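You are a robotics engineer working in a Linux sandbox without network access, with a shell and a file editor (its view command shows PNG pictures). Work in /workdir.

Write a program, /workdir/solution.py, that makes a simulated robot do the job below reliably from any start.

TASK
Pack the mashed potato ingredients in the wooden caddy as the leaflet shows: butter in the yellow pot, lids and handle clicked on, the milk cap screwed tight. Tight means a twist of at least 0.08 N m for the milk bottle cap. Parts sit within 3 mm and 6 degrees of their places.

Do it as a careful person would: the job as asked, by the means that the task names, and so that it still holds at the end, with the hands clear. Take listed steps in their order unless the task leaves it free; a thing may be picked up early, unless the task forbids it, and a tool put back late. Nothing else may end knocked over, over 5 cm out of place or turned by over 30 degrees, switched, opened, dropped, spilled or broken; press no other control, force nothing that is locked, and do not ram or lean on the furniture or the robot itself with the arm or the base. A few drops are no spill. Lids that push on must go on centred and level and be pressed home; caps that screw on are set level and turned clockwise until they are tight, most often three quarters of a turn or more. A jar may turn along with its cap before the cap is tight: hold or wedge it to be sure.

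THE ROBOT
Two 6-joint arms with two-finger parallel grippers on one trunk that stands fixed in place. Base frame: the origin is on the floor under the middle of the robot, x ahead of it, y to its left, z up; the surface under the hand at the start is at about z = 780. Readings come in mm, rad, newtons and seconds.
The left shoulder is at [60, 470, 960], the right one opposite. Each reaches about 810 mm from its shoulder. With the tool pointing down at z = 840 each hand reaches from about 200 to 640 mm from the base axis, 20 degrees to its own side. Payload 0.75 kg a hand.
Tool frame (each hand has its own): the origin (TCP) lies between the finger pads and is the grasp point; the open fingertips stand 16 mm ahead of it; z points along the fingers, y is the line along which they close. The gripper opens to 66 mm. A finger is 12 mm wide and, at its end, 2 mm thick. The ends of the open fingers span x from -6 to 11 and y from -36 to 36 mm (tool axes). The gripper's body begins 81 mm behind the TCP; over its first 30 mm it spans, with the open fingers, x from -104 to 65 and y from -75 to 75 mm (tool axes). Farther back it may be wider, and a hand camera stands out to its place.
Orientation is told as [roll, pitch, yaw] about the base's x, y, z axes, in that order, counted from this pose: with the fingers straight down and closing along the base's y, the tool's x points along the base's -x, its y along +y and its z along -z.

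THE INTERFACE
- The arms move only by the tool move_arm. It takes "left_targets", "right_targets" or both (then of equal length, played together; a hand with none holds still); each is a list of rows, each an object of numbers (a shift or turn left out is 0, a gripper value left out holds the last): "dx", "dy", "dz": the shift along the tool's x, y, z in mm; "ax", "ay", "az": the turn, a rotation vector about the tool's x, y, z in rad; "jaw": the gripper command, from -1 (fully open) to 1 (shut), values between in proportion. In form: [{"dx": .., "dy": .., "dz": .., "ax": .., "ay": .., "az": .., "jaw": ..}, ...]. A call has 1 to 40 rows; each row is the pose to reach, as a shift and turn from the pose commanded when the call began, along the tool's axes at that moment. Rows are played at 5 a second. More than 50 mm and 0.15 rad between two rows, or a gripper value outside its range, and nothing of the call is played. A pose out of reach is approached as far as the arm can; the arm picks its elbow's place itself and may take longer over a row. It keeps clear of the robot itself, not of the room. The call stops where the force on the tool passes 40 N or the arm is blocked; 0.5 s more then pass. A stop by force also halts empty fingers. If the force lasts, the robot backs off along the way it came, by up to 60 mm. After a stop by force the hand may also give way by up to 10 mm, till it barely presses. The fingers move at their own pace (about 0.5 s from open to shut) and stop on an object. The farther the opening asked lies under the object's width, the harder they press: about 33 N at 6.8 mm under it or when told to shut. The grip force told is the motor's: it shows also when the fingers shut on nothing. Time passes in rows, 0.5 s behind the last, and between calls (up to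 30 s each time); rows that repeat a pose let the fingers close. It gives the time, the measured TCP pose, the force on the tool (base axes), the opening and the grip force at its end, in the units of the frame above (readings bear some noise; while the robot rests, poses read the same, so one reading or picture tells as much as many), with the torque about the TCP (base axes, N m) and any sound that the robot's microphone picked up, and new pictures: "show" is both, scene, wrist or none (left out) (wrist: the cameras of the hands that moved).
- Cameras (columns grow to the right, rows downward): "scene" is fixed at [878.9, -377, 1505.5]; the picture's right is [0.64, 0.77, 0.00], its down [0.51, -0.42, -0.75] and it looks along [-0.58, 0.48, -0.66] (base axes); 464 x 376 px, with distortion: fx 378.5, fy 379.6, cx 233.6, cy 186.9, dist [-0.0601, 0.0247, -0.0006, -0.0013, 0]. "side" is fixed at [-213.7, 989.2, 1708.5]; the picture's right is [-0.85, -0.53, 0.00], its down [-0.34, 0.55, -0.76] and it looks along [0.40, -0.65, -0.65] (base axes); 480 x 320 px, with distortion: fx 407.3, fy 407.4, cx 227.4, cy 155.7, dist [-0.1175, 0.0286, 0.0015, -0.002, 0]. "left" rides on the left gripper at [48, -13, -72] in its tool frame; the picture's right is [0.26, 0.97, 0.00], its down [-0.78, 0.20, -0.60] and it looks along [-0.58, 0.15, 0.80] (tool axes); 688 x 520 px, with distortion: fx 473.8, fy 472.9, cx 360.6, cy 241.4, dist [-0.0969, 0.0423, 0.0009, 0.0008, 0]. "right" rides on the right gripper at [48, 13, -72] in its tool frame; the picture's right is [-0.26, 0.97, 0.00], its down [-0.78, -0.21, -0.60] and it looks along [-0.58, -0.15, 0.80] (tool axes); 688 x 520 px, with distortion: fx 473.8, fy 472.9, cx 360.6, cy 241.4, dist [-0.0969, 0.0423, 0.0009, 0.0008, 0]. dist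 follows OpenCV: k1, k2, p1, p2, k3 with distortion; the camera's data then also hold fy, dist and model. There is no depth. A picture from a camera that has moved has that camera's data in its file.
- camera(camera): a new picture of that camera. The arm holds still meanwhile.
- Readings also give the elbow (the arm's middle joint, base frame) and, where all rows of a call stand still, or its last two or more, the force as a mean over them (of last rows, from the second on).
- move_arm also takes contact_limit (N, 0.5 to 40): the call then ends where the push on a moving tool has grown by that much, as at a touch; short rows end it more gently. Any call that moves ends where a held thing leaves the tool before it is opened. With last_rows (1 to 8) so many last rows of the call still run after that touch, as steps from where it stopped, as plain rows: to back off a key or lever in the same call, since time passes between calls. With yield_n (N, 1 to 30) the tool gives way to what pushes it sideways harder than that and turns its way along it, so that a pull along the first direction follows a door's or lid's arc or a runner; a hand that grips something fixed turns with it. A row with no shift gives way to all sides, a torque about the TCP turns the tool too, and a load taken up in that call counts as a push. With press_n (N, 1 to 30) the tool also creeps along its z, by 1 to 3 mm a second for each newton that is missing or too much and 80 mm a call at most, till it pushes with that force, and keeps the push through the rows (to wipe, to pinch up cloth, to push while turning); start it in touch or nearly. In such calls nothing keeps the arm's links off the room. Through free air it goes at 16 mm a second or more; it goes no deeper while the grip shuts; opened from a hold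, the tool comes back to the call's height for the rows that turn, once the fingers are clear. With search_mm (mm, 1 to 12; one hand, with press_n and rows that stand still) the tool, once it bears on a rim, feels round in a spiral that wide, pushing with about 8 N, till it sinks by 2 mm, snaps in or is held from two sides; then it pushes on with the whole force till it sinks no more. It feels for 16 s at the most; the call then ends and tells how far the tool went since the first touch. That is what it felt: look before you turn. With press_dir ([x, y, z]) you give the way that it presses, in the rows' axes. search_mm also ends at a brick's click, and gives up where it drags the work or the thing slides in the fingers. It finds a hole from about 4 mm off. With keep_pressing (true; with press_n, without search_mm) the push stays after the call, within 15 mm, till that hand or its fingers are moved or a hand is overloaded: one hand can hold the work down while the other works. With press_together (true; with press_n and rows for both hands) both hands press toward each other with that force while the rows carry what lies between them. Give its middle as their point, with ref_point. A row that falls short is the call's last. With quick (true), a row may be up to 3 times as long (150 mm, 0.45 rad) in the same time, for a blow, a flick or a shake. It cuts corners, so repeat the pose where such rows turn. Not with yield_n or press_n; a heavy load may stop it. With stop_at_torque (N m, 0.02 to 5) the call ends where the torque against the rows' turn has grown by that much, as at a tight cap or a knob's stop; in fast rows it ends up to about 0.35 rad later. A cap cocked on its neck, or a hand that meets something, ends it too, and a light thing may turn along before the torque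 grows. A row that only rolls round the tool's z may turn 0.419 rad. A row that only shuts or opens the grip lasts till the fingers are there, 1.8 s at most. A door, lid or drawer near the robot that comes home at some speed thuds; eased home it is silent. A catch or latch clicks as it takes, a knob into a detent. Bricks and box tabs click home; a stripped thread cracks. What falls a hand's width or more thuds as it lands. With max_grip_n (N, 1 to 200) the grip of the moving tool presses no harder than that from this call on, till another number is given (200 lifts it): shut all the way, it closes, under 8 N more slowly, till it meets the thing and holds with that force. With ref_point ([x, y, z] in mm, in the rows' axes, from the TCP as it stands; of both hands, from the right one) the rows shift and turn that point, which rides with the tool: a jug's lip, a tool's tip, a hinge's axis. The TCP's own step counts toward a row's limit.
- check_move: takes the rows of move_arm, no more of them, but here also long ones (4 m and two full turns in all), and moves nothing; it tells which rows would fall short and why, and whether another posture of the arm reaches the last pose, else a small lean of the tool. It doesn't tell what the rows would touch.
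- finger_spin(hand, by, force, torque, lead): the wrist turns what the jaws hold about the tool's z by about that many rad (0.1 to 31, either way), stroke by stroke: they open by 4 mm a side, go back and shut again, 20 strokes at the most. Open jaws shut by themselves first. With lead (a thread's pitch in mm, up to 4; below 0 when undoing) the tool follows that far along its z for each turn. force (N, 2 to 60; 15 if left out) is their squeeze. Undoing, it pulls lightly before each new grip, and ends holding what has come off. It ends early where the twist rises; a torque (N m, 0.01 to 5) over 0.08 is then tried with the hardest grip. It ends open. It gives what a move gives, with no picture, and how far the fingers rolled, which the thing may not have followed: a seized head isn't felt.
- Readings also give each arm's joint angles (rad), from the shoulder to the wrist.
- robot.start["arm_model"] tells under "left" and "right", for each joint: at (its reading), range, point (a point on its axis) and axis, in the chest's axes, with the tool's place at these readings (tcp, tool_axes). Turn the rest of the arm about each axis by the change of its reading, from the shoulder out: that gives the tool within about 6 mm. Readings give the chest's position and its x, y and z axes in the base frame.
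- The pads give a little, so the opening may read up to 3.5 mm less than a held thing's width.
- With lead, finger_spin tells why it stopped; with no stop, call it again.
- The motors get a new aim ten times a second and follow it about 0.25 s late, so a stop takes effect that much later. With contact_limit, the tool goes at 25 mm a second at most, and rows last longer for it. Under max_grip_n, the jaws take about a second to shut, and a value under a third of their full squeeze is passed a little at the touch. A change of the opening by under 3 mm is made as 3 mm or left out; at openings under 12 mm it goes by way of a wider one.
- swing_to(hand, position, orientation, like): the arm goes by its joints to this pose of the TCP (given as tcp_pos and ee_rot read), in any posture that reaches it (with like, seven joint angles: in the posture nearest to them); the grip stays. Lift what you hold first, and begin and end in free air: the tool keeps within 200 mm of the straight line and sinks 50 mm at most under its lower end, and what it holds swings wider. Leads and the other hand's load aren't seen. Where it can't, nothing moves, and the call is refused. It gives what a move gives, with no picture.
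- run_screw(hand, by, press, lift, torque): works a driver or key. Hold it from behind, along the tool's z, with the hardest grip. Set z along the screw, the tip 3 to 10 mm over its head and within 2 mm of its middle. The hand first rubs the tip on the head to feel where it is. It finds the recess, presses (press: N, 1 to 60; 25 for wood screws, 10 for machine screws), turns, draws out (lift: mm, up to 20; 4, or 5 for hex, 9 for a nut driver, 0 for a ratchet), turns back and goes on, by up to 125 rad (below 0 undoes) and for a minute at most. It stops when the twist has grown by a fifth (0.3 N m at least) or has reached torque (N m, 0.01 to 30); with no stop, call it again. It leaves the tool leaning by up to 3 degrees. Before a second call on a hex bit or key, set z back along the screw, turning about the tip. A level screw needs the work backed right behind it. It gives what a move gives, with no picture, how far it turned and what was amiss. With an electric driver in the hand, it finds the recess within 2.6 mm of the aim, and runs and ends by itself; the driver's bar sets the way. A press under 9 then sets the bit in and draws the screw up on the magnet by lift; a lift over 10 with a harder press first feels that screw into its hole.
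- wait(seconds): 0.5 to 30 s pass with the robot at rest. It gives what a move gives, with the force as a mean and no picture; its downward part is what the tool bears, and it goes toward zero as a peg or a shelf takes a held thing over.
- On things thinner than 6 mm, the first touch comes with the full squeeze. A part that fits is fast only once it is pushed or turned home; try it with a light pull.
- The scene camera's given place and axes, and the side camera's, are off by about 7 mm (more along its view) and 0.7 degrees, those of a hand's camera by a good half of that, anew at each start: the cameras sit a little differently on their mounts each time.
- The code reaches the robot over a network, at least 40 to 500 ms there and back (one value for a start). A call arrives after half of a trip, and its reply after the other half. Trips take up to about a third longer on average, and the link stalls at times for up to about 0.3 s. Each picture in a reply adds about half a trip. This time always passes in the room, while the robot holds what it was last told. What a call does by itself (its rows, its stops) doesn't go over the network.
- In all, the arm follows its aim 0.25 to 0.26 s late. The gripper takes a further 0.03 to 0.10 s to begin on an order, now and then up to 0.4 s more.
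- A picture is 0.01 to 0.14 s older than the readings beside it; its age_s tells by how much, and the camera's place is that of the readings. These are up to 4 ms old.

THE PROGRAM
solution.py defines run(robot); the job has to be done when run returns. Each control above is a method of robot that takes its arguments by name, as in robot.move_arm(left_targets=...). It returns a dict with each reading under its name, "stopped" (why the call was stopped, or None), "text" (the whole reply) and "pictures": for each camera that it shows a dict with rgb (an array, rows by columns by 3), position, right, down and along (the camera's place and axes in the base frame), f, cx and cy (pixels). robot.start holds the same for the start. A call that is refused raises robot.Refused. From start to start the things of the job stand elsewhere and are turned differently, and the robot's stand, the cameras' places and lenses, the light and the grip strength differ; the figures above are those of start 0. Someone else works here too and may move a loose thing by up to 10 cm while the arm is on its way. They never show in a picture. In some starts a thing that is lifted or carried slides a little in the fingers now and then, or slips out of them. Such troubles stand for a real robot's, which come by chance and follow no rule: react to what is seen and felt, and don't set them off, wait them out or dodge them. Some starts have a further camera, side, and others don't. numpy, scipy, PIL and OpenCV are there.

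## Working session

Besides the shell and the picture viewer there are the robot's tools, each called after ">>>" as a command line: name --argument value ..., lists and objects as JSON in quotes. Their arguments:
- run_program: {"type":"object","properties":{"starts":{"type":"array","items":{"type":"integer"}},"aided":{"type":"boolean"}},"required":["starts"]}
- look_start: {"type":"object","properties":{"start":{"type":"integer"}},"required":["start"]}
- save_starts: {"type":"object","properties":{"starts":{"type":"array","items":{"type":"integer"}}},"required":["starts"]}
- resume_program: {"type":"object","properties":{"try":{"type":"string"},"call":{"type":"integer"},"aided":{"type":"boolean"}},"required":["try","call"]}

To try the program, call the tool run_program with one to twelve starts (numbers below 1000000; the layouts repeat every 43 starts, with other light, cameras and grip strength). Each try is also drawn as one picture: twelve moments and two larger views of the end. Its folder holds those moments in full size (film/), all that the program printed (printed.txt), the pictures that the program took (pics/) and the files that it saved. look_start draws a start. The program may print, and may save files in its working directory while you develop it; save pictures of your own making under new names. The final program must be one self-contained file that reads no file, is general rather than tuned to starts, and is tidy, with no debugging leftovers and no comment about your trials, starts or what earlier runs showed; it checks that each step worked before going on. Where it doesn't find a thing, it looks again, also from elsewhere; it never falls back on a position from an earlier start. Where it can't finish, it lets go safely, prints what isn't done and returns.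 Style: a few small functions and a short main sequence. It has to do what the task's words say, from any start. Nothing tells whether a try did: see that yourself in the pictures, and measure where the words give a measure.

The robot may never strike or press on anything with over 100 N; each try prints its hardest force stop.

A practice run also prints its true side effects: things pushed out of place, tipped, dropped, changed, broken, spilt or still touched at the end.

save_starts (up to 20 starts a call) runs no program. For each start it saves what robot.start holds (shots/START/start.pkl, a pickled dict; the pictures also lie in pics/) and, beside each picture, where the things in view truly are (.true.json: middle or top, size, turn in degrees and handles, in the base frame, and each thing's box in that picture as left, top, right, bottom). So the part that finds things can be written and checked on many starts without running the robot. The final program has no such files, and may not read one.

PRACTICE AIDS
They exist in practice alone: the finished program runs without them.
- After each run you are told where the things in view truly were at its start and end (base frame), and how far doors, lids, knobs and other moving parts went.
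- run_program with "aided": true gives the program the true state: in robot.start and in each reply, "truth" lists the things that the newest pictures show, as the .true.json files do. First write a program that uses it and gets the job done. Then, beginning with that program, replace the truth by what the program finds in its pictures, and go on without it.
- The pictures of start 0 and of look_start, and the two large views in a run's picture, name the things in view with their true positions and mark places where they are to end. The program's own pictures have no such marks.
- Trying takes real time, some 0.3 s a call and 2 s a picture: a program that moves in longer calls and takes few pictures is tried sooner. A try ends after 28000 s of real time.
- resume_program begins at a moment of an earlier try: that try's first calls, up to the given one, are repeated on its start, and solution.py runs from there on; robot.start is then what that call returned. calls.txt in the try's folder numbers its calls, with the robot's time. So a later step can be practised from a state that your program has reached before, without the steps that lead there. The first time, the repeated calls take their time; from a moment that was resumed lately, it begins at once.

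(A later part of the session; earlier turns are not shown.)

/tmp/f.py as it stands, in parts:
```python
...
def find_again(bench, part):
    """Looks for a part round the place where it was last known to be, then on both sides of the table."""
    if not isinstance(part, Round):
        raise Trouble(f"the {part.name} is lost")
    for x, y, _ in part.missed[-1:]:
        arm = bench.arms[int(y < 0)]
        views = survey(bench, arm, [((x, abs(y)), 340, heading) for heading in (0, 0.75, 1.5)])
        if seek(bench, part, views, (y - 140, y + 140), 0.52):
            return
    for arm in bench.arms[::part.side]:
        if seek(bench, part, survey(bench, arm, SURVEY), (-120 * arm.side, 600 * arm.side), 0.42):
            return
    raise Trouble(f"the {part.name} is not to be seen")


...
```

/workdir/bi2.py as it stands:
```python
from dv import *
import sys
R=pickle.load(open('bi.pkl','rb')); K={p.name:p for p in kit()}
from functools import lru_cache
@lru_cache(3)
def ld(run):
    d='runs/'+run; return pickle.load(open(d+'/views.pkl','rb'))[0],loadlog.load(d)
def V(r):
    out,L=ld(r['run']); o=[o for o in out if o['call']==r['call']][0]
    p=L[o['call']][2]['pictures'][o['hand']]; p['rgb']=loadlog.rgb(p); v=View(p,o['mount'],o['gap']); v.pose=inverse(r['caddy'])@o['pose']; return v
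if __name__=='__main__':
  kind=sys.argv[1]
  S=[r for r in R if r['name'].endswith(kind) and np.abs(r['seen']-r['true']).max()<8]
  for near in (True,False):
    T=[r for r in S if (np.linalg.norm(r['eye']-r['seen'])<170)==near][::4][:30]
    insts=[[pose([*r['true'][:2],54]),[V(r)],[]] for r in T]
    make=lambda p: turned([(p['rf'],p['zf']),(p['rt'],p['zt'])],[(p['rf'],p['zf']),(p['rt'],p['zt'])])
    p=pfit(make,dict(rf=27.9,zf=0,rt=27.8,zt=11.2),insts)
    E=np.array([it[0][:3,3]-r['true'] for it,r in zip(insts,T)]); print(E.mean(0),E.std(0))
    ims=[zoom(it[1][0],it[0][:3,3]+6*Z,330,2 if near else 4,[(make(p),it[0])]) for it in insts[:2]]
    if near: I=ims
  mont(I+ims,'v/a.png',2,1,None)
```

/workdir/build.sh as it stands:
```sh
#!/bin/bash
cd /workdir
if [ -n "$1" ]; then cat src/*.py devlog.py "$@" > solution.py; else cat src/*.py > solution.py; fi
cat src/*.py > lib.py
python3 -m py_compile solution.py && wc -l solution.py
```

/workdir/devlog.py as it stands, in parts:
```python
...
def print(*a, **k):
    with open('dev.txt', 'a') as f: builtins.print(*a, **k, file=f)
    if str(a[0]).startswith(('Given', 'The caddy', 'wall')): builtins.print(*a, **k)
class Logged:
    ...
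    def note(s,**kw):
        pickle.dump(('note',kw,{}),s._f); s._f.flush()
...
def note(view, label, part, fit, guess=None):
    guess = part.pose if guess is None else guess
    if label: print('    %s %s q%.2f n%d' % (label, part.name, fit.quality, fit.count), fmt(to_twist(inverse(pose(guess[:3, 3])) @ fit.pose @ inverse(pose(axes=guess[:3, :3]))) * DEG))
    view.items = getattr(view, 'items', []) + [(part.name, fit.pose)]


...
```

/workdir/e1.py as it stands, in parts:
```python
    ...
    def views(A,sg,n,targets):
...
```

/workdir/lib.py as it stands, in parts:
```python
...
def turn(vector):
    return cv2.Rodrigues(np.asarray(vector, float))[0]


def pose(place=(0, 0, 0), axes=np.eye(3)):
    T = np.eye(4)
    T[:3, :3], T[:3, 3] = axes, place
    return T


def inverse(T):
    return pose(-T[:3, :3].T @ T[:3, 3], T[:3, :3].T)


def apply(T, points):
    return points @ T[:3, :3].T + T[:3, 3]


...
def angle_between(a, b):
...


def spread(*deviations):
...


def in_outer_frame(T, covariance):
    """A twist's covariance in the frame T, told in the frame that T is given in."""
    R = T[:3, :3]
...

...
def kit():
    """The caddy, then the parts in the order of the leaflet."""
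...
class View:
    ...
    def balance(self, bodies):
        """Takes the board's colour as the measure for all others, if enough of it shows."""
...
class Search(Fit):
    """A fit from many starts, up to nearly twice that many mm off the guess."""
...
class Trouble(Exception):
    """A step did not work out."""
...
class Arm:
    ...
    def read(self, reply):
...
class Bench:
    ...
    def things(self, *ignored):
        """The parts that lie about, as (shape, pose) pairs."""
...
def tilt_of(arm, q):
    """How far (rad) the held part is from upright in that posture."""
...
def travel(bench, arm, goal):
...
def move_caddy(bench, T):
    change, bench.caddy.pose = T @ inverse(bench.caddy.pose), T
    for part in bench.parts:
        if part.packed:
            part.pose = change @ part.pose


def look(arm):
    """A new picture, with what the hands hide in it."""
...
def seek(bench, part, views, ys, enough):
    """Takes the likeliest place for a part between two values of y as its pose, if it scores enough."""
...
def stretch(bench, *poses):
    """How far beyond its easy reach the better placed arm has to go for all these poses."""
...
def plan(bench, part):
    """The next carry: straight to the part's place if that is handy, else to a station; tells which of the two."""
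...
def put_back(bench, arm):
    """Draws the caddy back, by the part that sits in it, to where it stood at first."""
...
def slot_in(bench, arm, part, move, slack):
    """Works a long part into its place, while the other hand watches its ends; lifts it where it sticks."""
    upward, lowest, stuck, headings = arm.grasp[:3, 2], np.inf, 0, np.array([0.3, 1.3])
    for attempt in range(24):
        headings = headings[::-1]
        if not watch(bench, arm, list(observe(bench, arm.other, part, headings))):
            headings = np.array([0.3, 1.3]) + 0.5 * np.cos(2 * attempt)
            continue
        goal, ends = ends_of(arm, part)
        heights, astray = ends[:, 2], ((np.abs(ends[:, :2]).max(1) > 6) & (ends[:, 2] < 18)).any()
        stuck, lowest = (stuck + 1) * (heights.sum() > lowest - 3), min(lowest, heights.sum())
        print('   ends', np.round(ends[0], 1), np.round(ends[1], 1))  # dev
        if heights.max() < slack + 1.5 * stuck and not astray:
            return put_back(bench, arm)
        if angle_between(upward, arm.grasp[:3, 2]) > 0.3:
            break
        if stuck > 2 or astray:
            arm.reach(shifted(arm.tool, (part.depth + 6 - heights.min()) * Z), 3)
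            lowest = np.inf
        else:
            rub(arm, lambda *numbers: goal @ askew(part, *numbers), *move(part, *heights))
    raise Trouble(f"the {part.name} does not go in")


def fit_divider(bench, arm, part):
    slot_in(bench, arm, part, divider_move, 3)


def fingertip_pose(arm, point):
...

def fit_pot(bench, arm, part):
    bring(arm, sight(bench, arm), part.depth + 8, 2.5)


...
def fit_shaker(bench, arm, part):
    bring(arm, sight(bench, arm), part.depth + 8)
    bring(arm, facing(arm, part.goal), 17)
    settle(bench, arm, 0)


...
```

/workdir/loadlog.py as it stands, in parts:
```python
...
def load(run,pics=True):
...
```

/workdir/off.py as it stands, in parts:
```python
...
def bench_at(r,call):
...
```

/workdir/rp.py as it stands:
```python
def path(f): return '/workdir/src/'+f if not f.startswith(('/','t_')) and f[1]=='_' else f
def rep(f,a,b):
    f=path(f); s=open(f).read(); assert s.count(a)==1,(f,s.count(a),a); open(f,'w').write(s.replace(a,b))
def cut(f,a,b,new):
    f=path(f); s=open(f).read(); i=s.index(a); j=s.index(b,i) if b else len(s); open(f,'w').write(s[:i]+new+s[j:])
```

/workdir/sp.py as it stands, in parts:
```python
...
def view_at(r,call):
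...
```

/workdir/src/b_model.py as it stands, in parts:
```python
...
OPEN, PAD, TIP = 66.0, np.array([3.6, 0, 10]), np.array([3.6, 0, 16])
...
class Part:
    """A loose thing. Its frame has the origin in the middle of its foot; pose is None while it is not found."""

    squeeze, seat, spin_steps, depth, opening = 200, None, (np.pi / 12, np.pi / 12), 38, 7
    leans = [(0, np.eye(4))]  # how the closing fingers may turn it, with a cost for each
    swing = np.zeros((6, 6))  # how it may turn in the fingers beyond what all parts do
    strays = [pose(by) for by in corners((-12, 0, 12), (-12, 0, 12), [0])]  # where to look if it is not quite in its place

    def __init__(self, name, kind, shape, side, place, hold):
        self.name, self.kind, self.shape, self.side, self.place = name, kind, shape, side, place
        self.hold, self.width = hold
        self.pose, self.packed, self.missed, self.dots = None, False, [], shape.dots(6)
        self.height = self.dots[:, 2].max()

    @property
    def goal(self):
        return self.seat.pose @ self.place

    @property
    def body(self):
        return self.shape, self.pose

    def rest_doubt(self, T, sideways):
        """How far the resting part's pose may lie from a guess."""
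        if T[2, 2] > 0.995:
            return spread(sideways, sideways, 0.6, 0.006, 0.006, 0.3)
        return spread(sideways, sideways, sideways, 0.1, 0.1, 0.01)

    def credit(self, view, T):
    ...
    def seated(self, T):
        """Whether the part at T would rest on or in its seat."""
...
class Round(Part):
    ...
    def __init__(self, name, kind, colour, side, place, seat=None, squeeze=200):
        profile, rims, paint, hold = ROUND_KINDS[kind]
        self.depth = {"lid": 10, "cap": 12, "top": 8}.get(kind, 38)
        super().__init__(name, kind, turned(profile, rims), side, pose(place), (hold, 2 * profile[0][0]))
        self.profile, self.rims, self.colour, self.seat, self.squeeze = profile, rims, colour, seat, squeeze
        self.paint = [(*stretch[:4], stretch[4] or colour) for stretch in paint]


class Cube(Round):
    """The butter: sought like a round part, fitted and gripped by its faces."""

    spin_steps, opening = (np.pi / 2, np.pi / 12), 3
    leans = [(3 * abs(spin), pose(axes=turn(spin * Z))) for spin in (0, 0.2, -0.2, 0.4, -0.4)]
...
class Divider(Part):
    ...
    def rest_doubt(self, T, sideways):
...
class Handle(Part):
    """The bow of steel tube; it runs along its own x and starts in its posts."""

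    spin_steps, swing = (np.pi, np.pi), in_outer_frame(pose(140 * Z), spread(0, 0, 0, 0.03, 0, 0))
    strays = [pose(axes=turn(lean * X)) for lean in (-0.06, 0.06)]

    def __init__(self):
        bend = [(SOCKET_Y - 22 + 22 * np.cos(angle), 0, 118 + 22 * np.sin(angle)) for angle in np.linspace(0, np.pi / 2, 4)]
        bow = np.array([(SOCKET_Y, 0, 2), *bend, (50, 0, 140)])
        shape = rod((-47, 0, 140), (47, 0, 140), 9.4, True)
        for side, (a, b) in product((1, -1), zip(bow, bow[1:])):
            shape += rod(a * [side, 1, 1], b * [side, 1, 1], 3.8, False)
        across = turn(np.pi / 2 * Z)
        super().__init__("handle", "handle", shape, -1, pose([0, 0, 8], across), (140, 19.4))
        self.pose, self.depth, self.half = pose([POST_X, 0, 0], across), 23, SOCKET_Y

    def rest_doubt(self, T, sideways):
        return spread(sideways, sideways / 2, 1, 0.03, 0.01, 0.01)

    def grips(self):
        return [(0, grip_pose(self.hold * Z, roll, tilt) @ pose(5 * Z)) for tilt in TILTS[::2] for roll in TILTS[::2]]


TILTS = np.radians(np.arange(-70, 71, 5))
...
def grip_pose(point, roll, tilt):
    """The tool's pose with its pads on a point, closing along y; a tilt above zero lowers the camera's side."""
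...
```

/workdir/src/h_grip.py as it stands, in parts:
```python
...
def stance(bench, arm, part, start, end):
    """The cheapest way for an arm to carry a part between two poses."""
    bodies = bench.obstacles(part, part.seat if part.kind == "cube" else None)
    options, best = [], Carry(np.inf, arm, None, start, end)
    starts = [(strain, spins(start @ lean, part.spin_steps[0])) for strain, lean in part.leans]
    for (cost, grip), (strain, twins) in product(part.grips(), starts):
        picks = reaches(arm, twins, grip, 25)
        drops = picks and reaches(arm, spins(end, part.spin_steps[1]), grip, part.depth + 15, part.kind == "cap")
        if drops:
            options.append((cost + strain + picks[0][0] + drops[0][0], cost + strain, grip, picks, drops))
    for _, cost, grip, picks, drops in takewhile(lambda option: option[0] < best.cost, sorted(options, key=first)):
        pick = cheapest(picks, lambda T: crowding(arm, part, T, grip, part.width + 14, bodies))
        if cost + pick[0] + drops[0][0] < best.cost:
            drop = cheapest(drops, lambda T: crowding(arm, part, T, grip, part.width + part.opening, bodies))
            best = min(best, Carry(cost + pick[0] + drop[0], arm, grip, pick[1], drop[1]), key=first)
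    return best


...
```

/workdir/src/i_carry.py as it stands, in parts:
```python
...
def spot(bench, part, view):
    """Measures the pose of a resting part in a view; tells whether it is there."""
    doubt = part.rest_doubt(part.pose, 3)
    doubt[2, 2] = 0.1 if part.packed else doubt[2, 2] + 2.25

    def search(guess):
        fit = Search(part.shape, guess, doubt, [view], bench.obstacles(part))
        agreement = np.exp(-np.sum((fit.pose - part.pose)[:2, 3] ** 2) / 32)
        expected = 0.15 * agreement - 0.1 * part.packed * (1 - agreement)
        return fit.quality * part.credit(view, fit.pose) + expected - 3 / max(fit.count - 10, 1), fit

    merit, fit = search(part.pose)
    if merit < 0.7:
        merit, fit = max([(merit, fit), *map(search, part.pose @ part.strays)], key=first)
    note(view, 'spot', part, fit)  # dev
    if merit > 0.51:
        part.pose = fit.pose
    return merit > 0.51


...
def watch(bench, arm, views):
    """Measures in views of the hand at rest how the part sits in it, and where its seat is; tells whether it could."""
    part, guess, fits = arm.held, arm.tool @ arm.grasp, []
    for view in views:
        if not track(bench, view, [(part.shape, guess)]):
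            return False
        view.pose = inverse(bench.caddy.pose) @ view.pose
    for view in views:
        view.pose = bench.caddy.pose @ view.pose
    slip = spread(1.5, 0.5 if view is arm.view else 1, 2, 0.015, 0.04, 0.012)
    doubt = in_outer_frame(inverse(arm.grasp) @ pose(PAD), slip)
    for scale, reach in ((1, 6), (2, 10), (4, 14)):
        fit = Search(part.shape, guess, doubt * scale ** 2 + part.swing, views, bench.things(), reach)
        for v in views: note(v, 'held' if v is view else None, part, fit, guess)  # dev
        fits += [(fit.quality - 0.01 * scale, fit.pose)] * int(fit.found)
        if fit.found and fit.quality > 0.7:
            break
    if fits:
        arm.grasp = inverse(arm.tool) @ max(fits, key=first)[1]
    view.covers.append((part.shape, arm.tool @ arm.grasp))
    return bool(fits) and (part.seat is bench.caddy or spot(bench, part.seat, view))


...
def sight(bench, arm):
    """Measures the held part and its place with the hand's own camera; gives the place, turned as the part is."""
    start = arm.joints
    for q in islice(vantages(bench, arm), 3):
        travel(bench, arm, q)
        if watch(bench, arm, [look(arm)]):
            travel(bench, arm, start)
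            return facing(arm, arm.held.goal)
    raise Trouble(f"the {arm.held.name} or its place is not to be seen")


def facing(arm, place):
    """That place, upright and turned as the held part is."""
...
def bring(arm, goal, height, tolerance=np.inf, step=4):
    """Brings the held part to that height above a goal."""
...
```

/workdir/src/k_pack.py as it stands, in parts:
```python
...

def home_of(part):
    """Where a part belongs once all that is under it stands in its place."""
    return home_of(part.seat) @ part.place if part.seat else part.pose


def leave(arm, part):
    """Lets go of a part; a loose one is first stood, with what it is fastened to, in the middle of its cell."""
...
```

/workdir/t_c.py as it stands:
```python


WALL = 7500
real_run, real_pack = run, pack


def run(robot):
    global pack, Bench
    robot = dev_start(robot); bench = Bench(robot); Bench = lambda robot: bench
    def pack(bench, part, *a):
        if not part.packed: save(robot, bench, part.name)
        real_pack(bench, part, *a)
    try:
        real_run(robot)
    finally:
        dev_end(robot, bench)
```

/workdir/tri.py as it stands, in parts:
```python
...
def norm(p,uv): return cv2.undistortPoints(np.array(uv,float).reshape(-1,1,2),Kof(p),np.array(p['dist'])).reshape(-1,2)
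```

```bash
cd /workdir && cat src/c_view.py; for s in 50 57; do grep -E "stroke|tight" runs/044_start$s/dev.txt | cut -c1-60 | tr '\n' ';' | sed 's/    stroke//g; s/turns//g; s/twist//g'; echo; done
```

```text
# ---------------------------------------------------------------- pictures

WOOD = np.array([0.16, -0.33, 5.1])
COLOURS = {  # log(red / green), log(blue / green) and log(green), less those of the board: middle and spread
    "green": ((-0.72, -0.36, -0.3), (0.22, 0.16, 0.8)), "blue": ((-0.66, 0.74, -0.5), (0.2, 0.2, 0.8)),
    "purple": ((0.2, 0.86, -0.8), (0.13, 0.2, 0.8)), "yellow": ((0.05, -1.15, 0), (0.12, 0.42, 0.8)),
    "red": ((0.88, 0.02, -1), (0.22, 0.16, 0.8)), "white": ((-0.12, 0.25, 0.15), (0.08, 0.14, 0.5)),
    "dark": ((-0.1, 0.25, -1.1), (0.1, 0.14, 0.4)), "butter": ((-0.1, -0.13, 0.3), (0.055, 0.13, 0.3)),
    "steel": ((-0.14, 0.3, -0.4), (0.09, 0.14, 0.8)), "wood": ((0, -0.04, -0.1), (0.12, 0.17, 0.8)),
    "shaded butter": ((-0.05, -0.18, -0.5), (0.1, 0.14, 1)),
}


class View:
    """One picture of a hand's camera, with the camera's pose and the fingers that stand in front of it."""

    def __init__(self, picture, mount, gap):
        self.rgb = picture["rgb"]
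        self.size = np.array(self.rgb.shape[1::-1])
        self.focal = np.array([picture["f"], picture.get("fy", picture["f"])])
        self.centre = np.array([picture["cx"], picture["cy"]])
        self.lens = np.array(picture.get("dist", np.zeros(5)))
        self.pose, self.mount, self.gap = np.eye(4), mount, gap
        self.fingers = finger_shape(gap)
        self.covers, self.wood, self.mask, self.maps = [], WOOD, 1, {}
        logs = np.log(cv2.GaussianBlur(self.rgb.astype(np.float32), (0, 0), 0.7) + 30)
        grey = logs.mean(2, keepdims=True)
        self.layers = np.dstack([0.6 * grey, 2 * (logs - grey)])
        logs = np.log(cv2.pyrDown(self.rgb.astype(np.float32)) + 8)
        self.tints = np.dstack([logs[..., ::2] - logs[..., 1:2], logs[..., 1]])

    def pixels(self, points):
        """Where points in the camera's frame fall in the picture."""
        x = points[..., :2] / np.maximum(points[..., 2:], 1e-3)
        r2 = np.minimum((x * x).sum(-1, keepdims=True), 4)
        k1, k2, p1, p2 = self.lens[:4]
        skew = 2 * (x[..., :1] * p2 + x[..., 1:] * p1)
        return (x * (1 + k1 * r2 + k2 * r2 * r2 + skew) + r2 * [p2, p1]) * self.focal + self.centre

    def frames(self, points):
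        uv = self.pixels(points)
        return (points[..., 2] > 15) & ((uv > 4) & (uv < self.size - 5)).all(-1)

    def sees(self, points, bodies):
        """Which points lie in the picture, hidden neither by the fingers nor by the (shape, pose) pairs."""
        seen = self.frames(apply(inverse(self.pose), points))
        for shape, T, grown in [(self.fingers, self.pose @ inverse(self.mount), 0.7)] + [(*b, -0.4) for b in bodies]:
            back = inverse(T)
            seen[seen] = ~shape.hides(apply(back, self.pose[:3, 3]), apply(back, points[seen]), grown)
        return seen

    def shown(self, shape, T, bodies):
        """The edge samples of a shape that are to be seen."""
        edges = shape.edges(apply(inverse(T), self.pose[:3, 3]))
        return edges[self.sees(apply(T, edges[:, :3]), [(shape, T), *bodies])]

    def cells(self, points):
        """Rows and columns, in the maps of half size, of points in the camera's frame."""
        uv = np.clip(self.pixels(points) / 2 + 0.5, 0, self.size / 2 - 1).astype(int)
        return uv[..., 1], uv[..., 0]

    def sample(self, layer, points):
        return layer[self.cells(points)] * self.frames(points)

    def clear(self, bodies=()):
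        """A map of half size: 0 where the fingers or the (shape, pose) pairs are, else 1."""
        mask = np.ones(self.tints.shape[:2], np.uint8)
        for shape, T in [(self.fingers, self.pose @ inverse(self.mount)), *bodies]:
            for solid in shape.solids:
                points = apply(inverse(self.pose) @ T, solid.dots(15) if shape is self.fingers else solid.corners)
                points = points[points[:, 2] > np.maximum(np.hypot(*points[:, :2].T) / 2, 5)]
                if len(points) > 2:
                    cv2.fillConvexPoly(mask, cv2.convexHull((self.pixels(points) / 2).astype(np.int32)), 0)
        return cv2.erode(mask, np.ones((3, 3), np.uint8))

    @cached_property
    def edge_maps(self):
        """Maps of half size that tell, for eight directions, whether an edge that runs that way is near."""
        dx, dy = (cv2.Sobel(self.layers, -1, k, 1 - k, scale=0.25) for k in (1, 0))
        whole, maps = np.linalg.norm(np.dstack([dx, dy]), axis=2), []
        for angle in np.arange(8) * np.pi / 8:
            slope = np.linalg.norm(dy * np.float32(np.cos(angle)) - dx * np.float32(np.sin(angle)), axis=2)
            strong = np.clip(slope / 0.06 - 0.25, 0, 1) * (slope > 0.9 * whole)
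            maps.append(cv2.pyrDown(cv2.dilate(cv2.blur(strong, (2, 2)), np.ones((5, 5), np.uint8))))
        return np.array(maps)

    def evidence(self, colour, points, tangents):
        """How much the picture has of a colour, or of an "edge" along the tangents, at points; and which it shows."""
        cells = self.cells(points)
        seen = self.frames(points) * self.mask[cells]
        if colour == "edge":
            along = tangents[..., :2] * points[..., 2:] - points[..., :2] * tangents[..., 2:]
            ways = np.round(np.arctan2(along[..., 1], along[..., 0]) * 8 / np.pi).astype(int) % 8
            return self.edge_maps[(ways, *cells)], seen
        return self.likeness(colour)[cells], seen

    def likeness(self, colour):
        """A map of half size that tells, from 0 to 1, where the picture has that colour."""
        if colour not in self.maps:
            middle, width = COLOURS[colour]
            self.maps[colour] = np.exp(-0.5 * (((self.tints - self.wood - middle) / width) ** 2).sum(2))
        return self.maps[colour]

    def balance(self, bodies):
        """Takes the board's colour as the measure for all others, if enough of it shows."""
        spots = corners(range(-105, 170, 15), [y for y in range(-410, 411, 15) if abs(y) > 140], [0])
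        spots = spots[self.sees(spots, bodies)]
        tints = self.tints[self.cells(apply(inverse(self.pose), spots))]
        tints = tints[(np.abs(tints - WOOD) < (0.2, 0.22, 0.7)).all(1)]
        if len(tints) > 40:
            self.wood = np.median(tints, axis=0)

    def outline(self, T, edges):
        """Pixels and normals of edge samples whose frame is T, seen from the camera."""
        points = apply(T, edges[:, :3])
        uv = self.pixels(points)
        along = unit(self.pixels(points + 0.1 * edges[:, 3:] @ T[:3, :3].T) - uv)
        return uv, along[:, ::-1] * [1, -1]

    def steps(self, uv, normals, reach):
        """The five strongest steps of colour along each normal: their offsets and strengths."""
        offsets = np.arange(-reach - 2, reach + 3)
        profile = 0
        for aside in range(-2, 3):
            at = (uv[:, None] + offsets[:, None] * normals[:, None] + aside * normals[:, None, ::-1] * [1, -1])
            profile += cv2.remap(self.layers, at.astype(np.float32), None, cv2.INTER_LINEAR,
                                 borderMode=cv2.BORDER_REPLICATE) / 5
        slope = np.linalg.norm(profile[:, 2:] - profile[:, :-2], axis=2)
        a, b, c = slope[:, :-2], slope[:, 1:-1], slope[:, 2:]
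        peaks = np.where((b >= a) & (b > c), b, 0)
        exact = offsets[2:-2] + np.clip(0.5 * (a - c) / np.minimum(a - 2 * b + c, -1e-6), -0.5, 0.5)
        best = np.argsort(-peaks, axis=1)[:, :5]
        return np.take_along_axis(exact, best, 1), np.take_along_axis(peaks, best, 1)


class Match:
    """The edges of a shape that one view shows, with the steps of colour near them."""

    def __init__(self, view, shape, T, bodies, width, hidden=True):
        edges = view.shown(shape, T, bodies) if hidden else np.vstack(shape.lines)
        edges = edges[view.frames(apply(inverse(view.pose) @ T, edges[:, :3]))]
        self.view, self.points = view, edges[:, :3]
        if len(edges):
            self.uv, self.normals = view.outline(inverse(view.pose) @ T, edges)
            self.offsets, self.strengths = view.steps(self.uv, self.normals, int(2 + 1.8 * width))

    def misses(self, T):
        """The Jacobian for a twist in the shape's frame, and the ways (pixels) to the steps with their weights."""
        own = inverse(self.view.pose) @ T
        points = apply(own, self.points)
        uv = self.view.pixels(points)
        gradient = np.stack([((self.view.pixels(points + 0.01 * axis) - uv) * self.normals).sum(1) * 100
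                             for axis in own[:3, :3].T], axis=1)
        misses = self.offsets - ((uv - self.uv) * self.normals).sum(1, keepdims=True)
        return np.c_[gradient, np.cross(self.points, gradient)], misses, np.minimum(self.strengths / 0.1, 1) ** 2


def descend(J, misses, weights, twists, middle, prior, width):
    """One step of a robust fit from each twist: the new twists, the old ones' merits and what the edges tell."""
    misses = misses - (twists @ J.T)[..., None]
    merits = weights * np.exp(-0.5 * (misses / width) ** 2)
    misses, merits = np.take_along_axis(misses, merits.argmax(2)[..., None], 2)[..., 0], merits.max(2)
    weighted = J.T * (merits / (width ** 2 + 2 * misses ** 2))[:, None]
    pull = weighted @ misses[..., None] + prior @ (middle - twists)[..., None]
    return twists + np.linalg.solve(weighted @ J + prior, pull)[..., 0], merits.mean(1), weighted @ J


class Fit:
    """The pose near a guess at which a shape's edges best lie on those of the views; widths are in pixels."""

    def __init__(self, shape, guess, doubt, views, bodies=(), widths=(4, 2, 1), start=None, hidden=True, tries=0):
        self.pose, prior = guess if start is None else start, np.linalg.inv(doubt)
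        self.count, self.quality, self.knowledge = 0, 0.0, np.zeros((6, 6))
        for k, width in enumerate(widths):
            matches = [Match(view, shape, self.pose, list(bodies) + view.covers, width, hidden) for view in views]
            matches = [match for match in matches if len(match.points)]
            if not matches:
                break
            rows = list(map(np.concatenate, zip(*(match.misses(self.pose) for match in matches))))
            twists, narrowing = np.zeros((1, 6)), [width] * 4
            if tries and k == 0:
                twists = np.random.default_rng(0).multivariate_normal(twists[0], doubt, tries)
                narrowing = np.geomspace(max(width / 3, 2), widths[-1], 8)
            for near in narrowing:
                twists, merits, told = descend(*rows, twists, to_twist(inverse(self.pose) @ guess), prior, near)
            best = np.argmax(merits - 0.003 * ((twists @ prior) * twists).sum(1))
            self.pose = self.pose @ from_twist(twists[best])
            self.count, self.quality, self.knowledge = len(rows[0]), merits[best], told[best]
        self.doubt = np.linalg.inv(self.knowledge + prior)


class Search(Fit):
    """A fit from many starts, up to nearly twice that many mm off the guess."""

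    def __init__(self, shape, guess, doubt, views, bodies, reach=6):
        scale = views[0].focal[0] / np.linalg.norm((guess - views[0].pose)[:3, 3])
        widths = np.maximum(scale * np.array([reach, 1.5, 0.9, 0.55]), 1)
        super().__init__(shape, guess, doubt, views, bodies, widths, tries=3 * reach ** 2)
        self.found = self.quality > 0.5 and self.count > 15
Trying again: the cap does not get tight; 26  0.41  0.04 33.4 ; 26  0.83  0.03 33.8 ; 26  1.24  0.04 33.8 ; 26  1.66  0.23 33.4 ; 26  2.07  0.18 33.6 ; 26  2.48  0.24 33.8 ;
 26  0.41  0.02 33.9 ; 26  0.83  0.01 33.1 ; 26  1.24  0.02 33.1 ; 26  1.66  0.12 33.9 ; 26  2.07  0.08 33.9 ; 26  2.48  0.09 33.3 ; 26  2.90  0.17 33.3 ; 26  3.31  0.07 33.6 ; 26  3.72  0.10 33.9 ; 26  4.14  0.10 32.8 ; 26  4.55  0.06 33.3 ;Trying again: the cap does not get tight; 26  0.41  0.24 33.6 ; 26  0.83  0.17 33.9 ; 26  1.24  0.22 33.1 ; 26  1.66  0.21 33.6 ; 26  2.07  0.20 33.9 ;
```

```bash
cd /workdir && cat bi.py bi3.py; cat dv.py | head -40
```

```text
from dv import *
import sys,os
TN={'yellow lid':'yellow pot lid','green lid':'green pot lid','blue lid':'blue pot lid','purple lid':'purple pot lid','milk cap':'milk bottle cap','yellow pot':'butter pot','green pot':'celery leaves pot','blue pot':'cream cheese pot','purple pot':'garlic pot','milk bottle':'small milk bottle'}
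def caddy_truth(T):
    L=[t for t in T if t['name']=='long divider']; S=[t for t in T if t['name']=='short divider']
    if len(L)!=1 or len(S)!=2 or any(t['foot_top_z'][0]!=798 for t in L+S): return None
    a=np.radians(np.mean([(L[0]['yaw']+180)%180-90]+[(t['yaw']+90)%180-90 for t in S]))
    c=np.mean([t['centre'][:2] for t in L+S],0)
    return pose([*c,792],turn(a*Z))
def collect(runs):
    R=[]
    for d in sorted(sum((glob.glob('runs/%s_*'%r) for r in runs),[])):
        if not os.path.exists(d+'/views.pkl'): continue
        out,arms=pickle.load(open(d+'/views.pkl','rb')); L=loadlog.load(d,False)
        for o in out:
            names=[n for n,T in o['items']]
            if o['held'] or 'caddy' not in names or names[-1] not in TN: continue
            T=L[o['call']][2].get('truth',[]); C=None
            for k in range(o['call'],len(L)):
                C=caddy_truth(L[k][2].get('truth',[]))
                if C is not None or k>o['call']+0: break
            t=[t for t in T if t['name']==TN[names[-1]]]
            if C is None or not t: continue
            c=[T for n,T in o['items'] if n=='caddy'][-1]
            seen=(inverse(c)@o['items'][-1][1])[:3,3]; eye=apply(inverse(c),o['pose'][:3,3])
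            true=apply(inverse(C),np.array([*t[0]['centre'][:2],t[0]['foot_top_z'][0]]))
            R.append(dict(run=d[5:],call=o['call'],name=names[-1],hand=o['hand'],seen=seen,true=true,eye=eye,caddy=c))
    return R
if __name__=='__main__':
    R=collect(sys.argv[1:]); pickle.dump(R,open('bi.pkl','wb'))
    for kind in ('lid','cap','pot','bottle'):
      for near in (True,False):
        S=[r for r in R if r['name'].endswith(kind) and (np.linalg.norm(r['eye']-r['seen'])<170)==near and np.abs(r['seen']-r['true']).max()<8]
        if not S: continue
        E=np.array([r['seen']-r['true'] for r in S])
        z={'lid':54,'cap':86,'pot':6,'bottle':6}[kind]; h={'lid':8,'cap':8,'pot':45,'bottle':60}[kind]
        F=np.array([(lambda ray: r['seen']-ray*(r['seen'][2]-z)/ray[2])(r['seen']+h*Z-r['eye'])-r['true'] for r in S])
        along=np.array([e[:2]@unit((r['seen']-r['eye'])[:2]) for e,r in zip(E,S)]); along2=np.array([e[:2]@unit((r['seen']-r['eye'])[:2]) for e,r in zip(F,S)])
        print(kind,'near' if near else 'far',len(S),'err',E.mean(0),E.std(0),'along %.2f'%along.mean(),'| ray-corrected',F.mean(0)[:2],F.std(0)[:2],'along %.2f'%along2.mean())
from bi2 import *
S=[r for r in R if r['name'].endswith('lid') and np.abs(r['seen']-r['true']).max()<8]
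for near in (True,False):
    T=[r for r in S if (np.linalg.norm(r['eye']-r['seen'])<170)==near][1::2]; E=[];Q=[]
    for r in T:
        p=K[r['name']]; G=pose([*r['seen'][:2],54]); v=V(r)
        for zs in (0.78,0.25):
            f=Search(p.shape,G,spread(3,3,zs,.006,.006,.3),[v],[]); E.append([*(f.pose[:3,3]-r['true']),f.quality])
    E=np.array(E).reshape(-1,2,4)
    for k in (0,1): print(near,k,len(E),E[:,k].mean(0),E[:,k].std(0),np.hypot(*E[:,k,:2].T).max())
import pickle, glob, numpy as np, cv2
from lib import *
import loadlog
from mont import mont
np.set_printoptions(suppress=True,precision=2,linewidth=170)
def rundir(r): return glob.glob('/workdir/runs/%s*'%r)[0]
def draw(v,items,sc=2,im=None,hide=True,bodies=(),r=11):
    if im is None: im=cv2.resize((255*(v.rgb[:,:,::-1]/255.)**0.75).astype(np.uint8),None,fx=sc,fy=sc,interpolation=cv2.INTER_CUBIC)
    for it in items:
        shape,T=it[:2]; col=it[2] if len(it)>2 else (0,255,0)
        E=shape.edges(apply(inverse(T),v.pose[:3,3])); P=apply(T,E[:,:3])
        P=P[v.sees(P,[(shape,T)]+list(bodies))] if hide else P[v.frames(apply(inverse(v.pose),P))]
        for u in (v.pixels(apply(inverse(v.pose),P))+.5)*sc-.5:
            cv2.circle(im,tuple((u*16).round().astype(int)),r,col,-1,cv2.LINE_AA,4)
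    return im
def crop(v,im,p,half,sc=2):
    u=((v.pixels(apply(inverse(v.pose),np.array([p],float)))[0]+.5)*sc).astype(int)
    im=cv2.copyMakeBorder(im,*[half+2000]*4,cv2.BORDER_CONSTANT)
    u=np.clip(u,-1990,3000)+2000
    return im[u[1]:u[1]+2*half,u[0]:u[0]+2*half]
def ray(v,uv):
    K=np.array([[v.focal[0],0,v.centre[0]],[0,v.focal[1],v.centre[1]],[0,0,1]])
    x=cv2.undistortPoints(np.array(uv,float).reshape(1,1,2),K,v.lens)[0,0]
    return v.pose[:3,3],v.pose[:3,:3]@unit(np.array([*x,1]))
def onplane(v,uv,axis,val):
    o,d=ray(v,uv); return o+d*(val-o[axis])/d[axis]
def tri(obs):
    A=0;b=0
    for v,uv in obs:
        o,d=ray(v,uv); M=np.eye(3)-np.outer(d,d); A=A+M; b=b+M@o
    return np.linalg.solve(A,b)
def views(r):
    d=rundir(r); out,_=pickle.load(open(d+'/views.pkl','rb')); L=loadlog.load(d); V=[]
    for o in out:
        p=L[o['call']][2]['pictures'][o['hand']]; p['rgb']=loadlog.rgb(p); v=View(p,o['mount'],o['gap']); v.pose=o['pose']; v.info=o; v.file=p['file']; V.append(v)
    return V
def ortho(v,T,xr,yr,sc=4,step=10,gam=0.6):
    """rectify the picture on the plane z=0 of frame T, with a labelled grid"""
    xs=np.arange(xr[0],xr[1],1/sc); ys=np.arange(yr[1],yr[0],-1/sc)
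    G=np.stack([*np.meshgrid(xs,ys),np.zeros((len(ys),len(xs)))],-1)
```

```bash
cd /workdir && python3 bi.py 044 && cat > bi4.py <<'E'
from bi import *
R=pickle.load(open('bi.pkl','rb'))
for kind in ('lid','cap'):
  S=[r for r in R if r['name'].endswith(kind) and np.abs(r['seen']-r['true']).max()<8 and abs(r['seen'][2]-r['true'][2])<1.3]
  for near in (True,False):
    T=[r for r in S if (np.linalg.norm(r['eye']-r['seen'])<170)==near]
    E=np.array([r['seen']-r['true'] for r in T]); D=np.array([r['eye']-r['seen'] for r in T])
    print(kind,near,len(T),E.mean(0),E.std(0),'eye',D.mean(0),D.std(0))
    for n in sorted(set(r['name'] for r in T)):
        E=np.array([r['seen']-r['true'] for r in T if r['name']==n]); print('   ',n,len(E),E.mean(0),E.std(0))
E
python3 bi4.py
```

```text
lid near 79 err [-0.06  0.18  0.79] [0.75 0.53 0.72] along -0.37 | ray-corrected [0.11 0.02] [0.55 0.47] along 0.06
lid far 87 err [-0.6   0.57  0.82] [0.86 0.78 0.53] along -0.76 | ray-corrected [-0.39  0.31] [0.84 0.81] along -0.41
cap near 23 err [0.13 0.33 0.07] [0.65 0.53 0.57] along -0.04 | ray-corrected [0.16 0.36] [0.67 0.55] along -0.03
cap far 32 err [0.4  0.32 0.11] [0.58 0.39 0.51] along 0.46 | ray-corrected [0.43 0.37] [0.62 0.43] along 0.52
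pot near 49 err [-0.16  0.2   0.7 ] [0.49 0.38 0.26] along -0.24 | ray-corrected [ 0.14 -0.02] [0.42 0.38] along 0.14
pot far 11 err [0.21 0.01 0.74] [0.49 0.42 0.17] along 0.13 | ray-corrected [ 0.46 -0.18] [0.46 0.4 ] along 0.46
bottle far 12 err [-0.03  0.1   0.12] [0.82 0.41 0.05] along 0.05 | ray-corrected [0.01 0.13] [0.82 0.41] along 0.10
lid True 69 [-0.13  0.18  0.56] [0.58 0.43 0.34] eye [-36.86  26.46 113.16] [25.42 22.91 10.69]
    blue lid 15 [0.06 0.28 0.53] [0.4  0.52 0.2 ]
    green lid 18 [0.01 0.1  0.47] [0.39 0.36 0.24]
    purple lid 18 [-0.25  0.11  0.67] [0.78 0.31 0.45]
    yellow lid 18 [-0.3   0.26  0.56] [0.56 0.48 0.34]
lid False 77 [-0.6   0.54  0.67] [0.56 0.8  0.32] eye [-54.75  62.53 200.13] [34.   20.87 20.48]
    blue lid 21 [-0.6   0.64  0.63] [0.5  0.48 0.17]
    green lid 20 [-0.44  0.52  0.52] [0.5  0.25 0.2 ]
    purple lid 17 [-0.68  0.73  1.02] [0.62 0.39 0.26]
    yellow lid 19 [-0.7   0.29  0.58] [0.59 1.43 0.35]
cap True 22 [ 0.17  0.35 -0.03] [0.64 0.52 0.33] eye [-29.86  16.83 112.86] [35.21 33.29  9.24]
    milk cap 22 [ 0.17  0.35 -0.03] [0.64 0.52 0.33]
cap False 31 [0.43 0.34 0.04] [0.56 0.39 0.35] eye [-60.96 -82.93 192.8 ] [11.56 26.62 15.43]
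    milk cap 31 [0.43 0.34 0.04] [0.56 0.39 0.35]
```

```bash
cd /workdir
cat > e.py <<'E'
from rp import *
rep('src/b_model.py','''    @property
    def body(self):''','''    @property
    def home(self):
        """Where it belongs once all that is under it stands in its place."""
        return self.seat.home @ self.place if self.seat else self.pose

    @property
    def body(self):''')
rep('src/k_pack.py','''def home_of(part):
    """Where a part belongs once all that is under it stands in its place."""
    return home_of(part.seat) @ part.place if part.seat else part.pose


''','')
s=open('src/k_pack.py').read().replace('home_of(part)','part.home'); open('src/k_pack.py','w').write(s)
rep('src/i_carry.py','''    doubt = part.rest_doubt(part.pose, 3)
    doubt[2, 2] = 0.1 if part.packed else doubt[2, 2] + 2.25
''','''    if part.packed:
        part.pose = part.home @ pose((inverse(part.home) @ part.pose)[:3, 3] * [1, 1, 0])
    doubt = part.rest_doubt(part.pose, 3)
    doubt[2, 2] = 0.1 if part.packed else doubt[2, 2] + 2.25
''')
rep('src/j_fit.py','''            return put_back(bench, arm)
''','''            return
''')
rep('src/j_fit.py','''    slot_in(bench, arm, part, divider_move, 3)
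''','''    slot_in(bench, arm, part, divider_move, 3)
    put_back(bench, arm)
''')
rep('src/b_model.py','''{"lid": 10, "cap": 12, "top": 8}''','''{"lid": 10, "cap": 12, "top": 8, "shaker": 58}''')
rep('src/j_fit.py','''    bring(arm, sight(bench, arm), part.depth + 8)
    bring(arm, facing(arm, part.goal), 17)''','''    fit_pot(bench, arm, part)
    bring(arm, facing(arm, part.goal), 17)''')
rep('src/b_model.py','''        self.paint = [(*stretch[:4], stretch[4] or colour) for stretch in paint]
''','''        self.paint = [(*stretch[:4], stretch[4] or colour) for stretch in paint]
        self.swings = (0.3, -0.3, 0.6, -0.6, 0.9, -0.9, 1.2, -1.2) * int(self.height > 40)

    def grips(self):
        shares = [1] if self.pose[2, 2] > 0.3 else [1, 0.7, 0.4]
        return [(1 / share - 1, grip_pose(share * self.hold * Z, 0, tilt)) for share in shares for tilt in TILTS]
''')
rep('src/b_model.py','''    swing = np.zeros((6, 6))  # how it may turn in the fingers beyond what all parts do
''','''    play, swings = np.zeros((6, 6)), ()  # how it may roll in the fingers, and the angles by which a knock may swing it
''')
rep('src/b_model.py','''    spin_steps, swing = (np.pi, np.pi), in_outer''','''    spin_steps, play = (np.pi, np.pi), in_outer''')
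rep('src/i_carry.py','''    for scale, reach in ((1, 6), (2, 10), (4, 14)):
        fit = Search(part.shape, guess, doubt * scale ** 2 + part.swing, views, bench.things(), reach)
        for v in views: note(v, 'held' if v is view else None, part, fit, guess)  # dev
        fits += [(fit.quality - 0.01 * scale, fit.pose)] * int(fit.found)
''','''    for scale, reach, swing in [(1, 6, 0), (2, 10, 0), (4, 14, 0)] + [(3, 8, swing) for swing in part.swings]:
        start = arm.tool @ pose(PAD, turn(swing * Y)) @ pose(-PAD) @ arm.grasp
        fit = Search(part.shape, start, doubt * scale ** 2 + part.play, views, bench.things(), reach)
        for v in views: note(v, 'held' if v is view else None, part, fit, guess)  # dev
        fits += [(fit.quality - 0.01 * scale - 0.08 * abs(swing) ** 0.5, fit.pose)] * int(fit.found)
''')
rep('src/i_carry.py','''        if watch(bench, arm, [look(arm)]):
            travel(bench, arm, start)
''','''        if watch(bench, arm, [look(arm)]):
            if tilt_of(arm, q) > 0.3:
                raise Trouble(f"the {arm.held.name} has swung in the fingers")
            travel(bench, arm, start)
''')
E
python3 e.py && ./build.sh t_c.py && grep -n "swing" src/*.py | cut -c1-140; cat > q1.py <<'E'
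from off import *
import time
b=bench_at('044_start51',546); p=[p for p in b.parts if p.name=='salt'][0]
print(p.pose)
E
python3 q1.py; grep -n -A8 "^salt right" runs/044_start51/dev.txt | cut -c1-120 | head -40
```

```text
2092 solution.py
src/b_model.py:74:    play, swings = np.zeros((6, 6)), ()  # how it may roll in the fingers, and the angles by which a knock may swing it
src/b_model.py:130:        self.swings = (0.3, -0.3, 0.6, -0.6, 0.9, -0.9, 1.2, -1.2) * int(self.height > 40)
src/f_move.py:118:    options = [(abs(swing) + 1.5 * abs(nod) + 3 * abs(scale - 1),
src/f_move.py:119:                arm.angles(camera_pose(arm, np.array(target), distance * scale, swing - arm.side * heading, dip + nod)))
src/f_move.py:120:               for swing, nod, scale in changes]
src/i_carry.py:118:    for scale, reach, swing in [(1, 6, 0), (2, 10, 0), (4, 14, 0)] + [(3, 8, swing) for swing in part.swings]:
src/i_carry.py:119:        start = arm.tool @ pose(PAD, turn(swing * Y)) @ pose(-PAD) @ arm.grasp
src/i_carry.py:122:        fits += [(fit.quality - 0.01 * scale - 0.08 * abs(swing) ** 0.5, fit.pose)] * int(fit.found)
[[   0.93    0.35   -0.     90.72]
 [  -0.35    0.93    0.   -165.18]
 [   0.     -0.      1.      0.4 ]
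 [   0.      0.      0.      1.  ]]
270:salt right True cost 0.18 tilt 15 t1395 call 528
271-    spot salt q0.85 n101 [-0.5 -0.0 -0.1 -0.0 0.1 -0.0]
272-    grip [0.6 -0.4 0.8 0.0 0.1 -0.2] F [1.1 0.9 0.0] gap 26.5 
273-Trying again: the right hand was stopped: stopped in row 5 (right hand): the held thing left the tool; the commanded
274-    track caddy q0.70 n559 [0.8 0.5 -1.1 -0.0 0.3 -0.1]
275-    seek salt 0.62 [74.5 -172.8 14.2 89.3]
276-salt left True cost inf False t1433 call 546
277-Trying again: the salt is not where it was, or out of reach
278-    track caddy q0.70 n569 [0.6 0.5 0.1 0.1 -0.1 -0.0]
```

```bash
cd /workdir && cat > q1.py <<'E'
from sp import *
import time
r='044_start51'
b=bench_at(r,546); p=[p for p in b.parts if p.name=='salt'][0]
vs=[view_at(r,o['call'])[0] for o in b.views if 538<o['call']<=546][-3:]
for v in vs: v.balance([b.caddy.body])
p.pose=None; seek(b,p,vs,(-300,-40),0.5); print(p.pose)
t=time.time(); c,direct=plan(b,p); print(c.cost,direct,c.arm.hand,time.time()-t, apply(c.grip,PAD), np.degrees(np.arccos(-c.grip[2,2])), c.end)
E
python3 q1.py
cat > q2.py <<'E'
# swing search on recorded held views of tall round parts whose first fit was < 0.7
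from sp import *
import sys,os
K={p.name:p for p in kit()}
for d in sorted(glob.glob('runs/04[34]_*')):
    r=d[5:]; out,_=pickle.load(open(d+'/views.pkl','rb')); L=None
    for o in out:
        if not o['held'] or not K[o['held']].swings: continue
        n=sum(nm==o['held'] for nm,T in o['items'])
        if n<3: continue
        v,_=view_at(r,o['call']); part=K[o['held']]
        slip = spread(1.5, 0.5, 2, 0.015, 0.04, 0.012); doubt = in_outer_frame(inverse(o['grasp']) @ pose(PAD), slip); res=[]
        for scale, reach, swing in [(1, 6, 0), (2, 10, 0), (4, 14, 0)] + [(3, 8, swing) for swing in part.swings]:
            start = o['tool'] @ pose(PAD, turn(swing * Y)) @ pose(-PAD) @ o['grasp']
            fit = Search(part.shape, start, doubt * scale ** 2, [v], [], reach)
            res.append('%.2f/%d/%.0f'%(fit.quality,fit.count,np.degrees(angle_between(fit.pose[:3,2],Z))))
        print(r,o['call'],o['held'],' '.join(res))
E
python3 q2.py
```

```text
043_start11 264 blue pot 0.48/158/0 0.64/162/1 0.75/159/1 0.58/164/7 0.59/149/18 0.34/148/22 0.52/84/26 0.35/143/46 0.62/149/45 0.34/81/73 0.47/169/55
044_start61 577 pepper 0.32/63/1 0.32/63/4 0.52/69/4 0.45/56/15 0.40/77/19 0.51/44/38 0.84/92/46 0.60/43/58 0.83/93/46 0.61/45/69 0.73/98/62
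044_start61 590 pepper 0.47/76/0 0.54/69/4 0.48/75/0 0.43/51/18 0.35/82/15 0.41/53/38 0.51/85/44 0.39/55/66 0.51/94/55 0.46/58/69 0.65/57/67
044_start61 604 pepper 0.55/68/0 0.57/67/0 0.58/66/0 0.46/48/15 0.36/66/14 0.53/45/40 0.49/85/41 0.64/43/50 0.61/99/60 0.57/51/63 0.68/81/68
044_start61 614 pepper 0.48/69/0 0.46/70/0 0.51/73/0 0.49/51/18 0.33/71/18 0.58/47/37 0.39/82/37 0.63/45/52 0.52/91/52 0.57/57/69 0.79/95/69
044_start61 626 pepper 0.49/76/0 0.48/76/0 0.61/72/0 0.49/48/22 0.48/77/12 0.56/45/46 0.47/83/39 0.61/43/53 0.60/92/52 0.48/56/64 0.68/91/67Traceback (most recent call last):
  File "/workdir/q1.py", line 7, in <module>
    p.pose=None; seek(b,p,vs,(-300,-40),0.5); print(p.pose)
                 ~~~~^^^^^^^^^^^^^^^^^^^^^^^
  File "/workdir/lib.py", line 1285, in seek
    print('    seek', part.name, '%.2f' % score, T is not None and fmt([*T[:3, 3], np.degrees(np.arccos(T[2, 2]))]))  # dev
                                                                   ^^^
NameError: name 'fmt' is not defined. Did you mean: 'Fit'?
```

```bash
cd /workdir && sed -i 's/^import time/import time, lib; lib.fmt=lambda v: np.round(v,1)/' q1.py && python3 q1.py
```

```text
    seek salt 0.63 [  74.5 -172.8   14.3   89.5]
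[[   0.      1.      0.     74.5 ]
 [  -0.01    0.     -1.   -172.82]
 [  -1.      0.      0.01   14.32]
 [   0.      0.      0.      1.  ]]
2.7570918392801413 True right 8.419102668762207 [ 0.   0.  31.5] 50.0 [[ -0.01  -1.    -0.   -37.77]
 [  1.    -0.01   0.   -58.25]
 [ -0.    -0.     1.     6.81]
 [  0.     0.     0.     1.  ]]
```

```bash
cd /workdir && cat > e.py <<'E'
from rp import *
rep('src/b_model.py','''
    def grips(self):
        shares = [1] if self.pose[2, 2] > 0.3 else [1, 0.7, 0.4]
        return [(1 / share - 1, grip_pose(share * self.hold * Z, 0, tilt)) for share in shares for tilt in TILTS]
''','')
rep('src/h_grip.py','''    """The cheapest way for an arm to carry a part between two poses."""
''','''    """The cheapest way for an arm to carry a part between two poses; to stand one up, it may take it nearer the foot."""
''')
rep('src/h_grip.py','''    for (cost, grip), (strain, twins) in product(part.grips(), starts):
''','''    shares = (0, 0.3, 0.6) if start[2, 2] < 0.3 and not part.seated(end) else [0]
    grips = [(cost + 2 * share, pose(-share * part.hold * Z) @ grip) for cost, grip in part.grips() for share in shares]
    for (cost, grip), (strain, twins) in product(grips, starts):
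''')
E
python3 e.py && ./build.sh t_c.py && python3 q1.py
```

```text
2090 solution.py
    seek salt 0.63 [  74.5 -172.8   14.3   89.5]
[[   0.      1.      0.     74.5 ]
 [  -0.01    0.     -1.   -172.82]
 [  -1.      0.      0.01   14.32]
 [   0.      0.      0.      1.  ]]
2.2980892351431184 False right 23.28777527809143 [ 0.   0.  31.5] 50.0 [[  -0.87   -0.5     0.    -22.  ]
 [   0.5    -0.87    0.   -175.  ]
 [   0.      0.      1.      0.  ]
 [   0.      0.      0.      1.  ]]
```

```bash
cd /workdir && cat > e.py <<'E'
from rp import *
rep('src/g_survey.py','''    if not isinstance(part, Round):
        raise Trouble(f"the {part.name} is lost")
''','')
rep('src/g_survey.py','"""Looks for a part round the place','"""Looks for a round part about the place')
E
python3 e.py && ./final.sh /tmp/f.py; ./build.sh t_c.py; df -h /workdir | tail -1; du -sh runs
```

```text
unused ['run']
undefined []
1914 lines, longest 124
204 [(28, 'route'), (25, 'rests'), (21, 'watch'), (21, 'slot_in'), (19, 'spot')]
2088 solution.py
/dev/vda        252G  9.5G   72G  12% /
7.4G	runs
```

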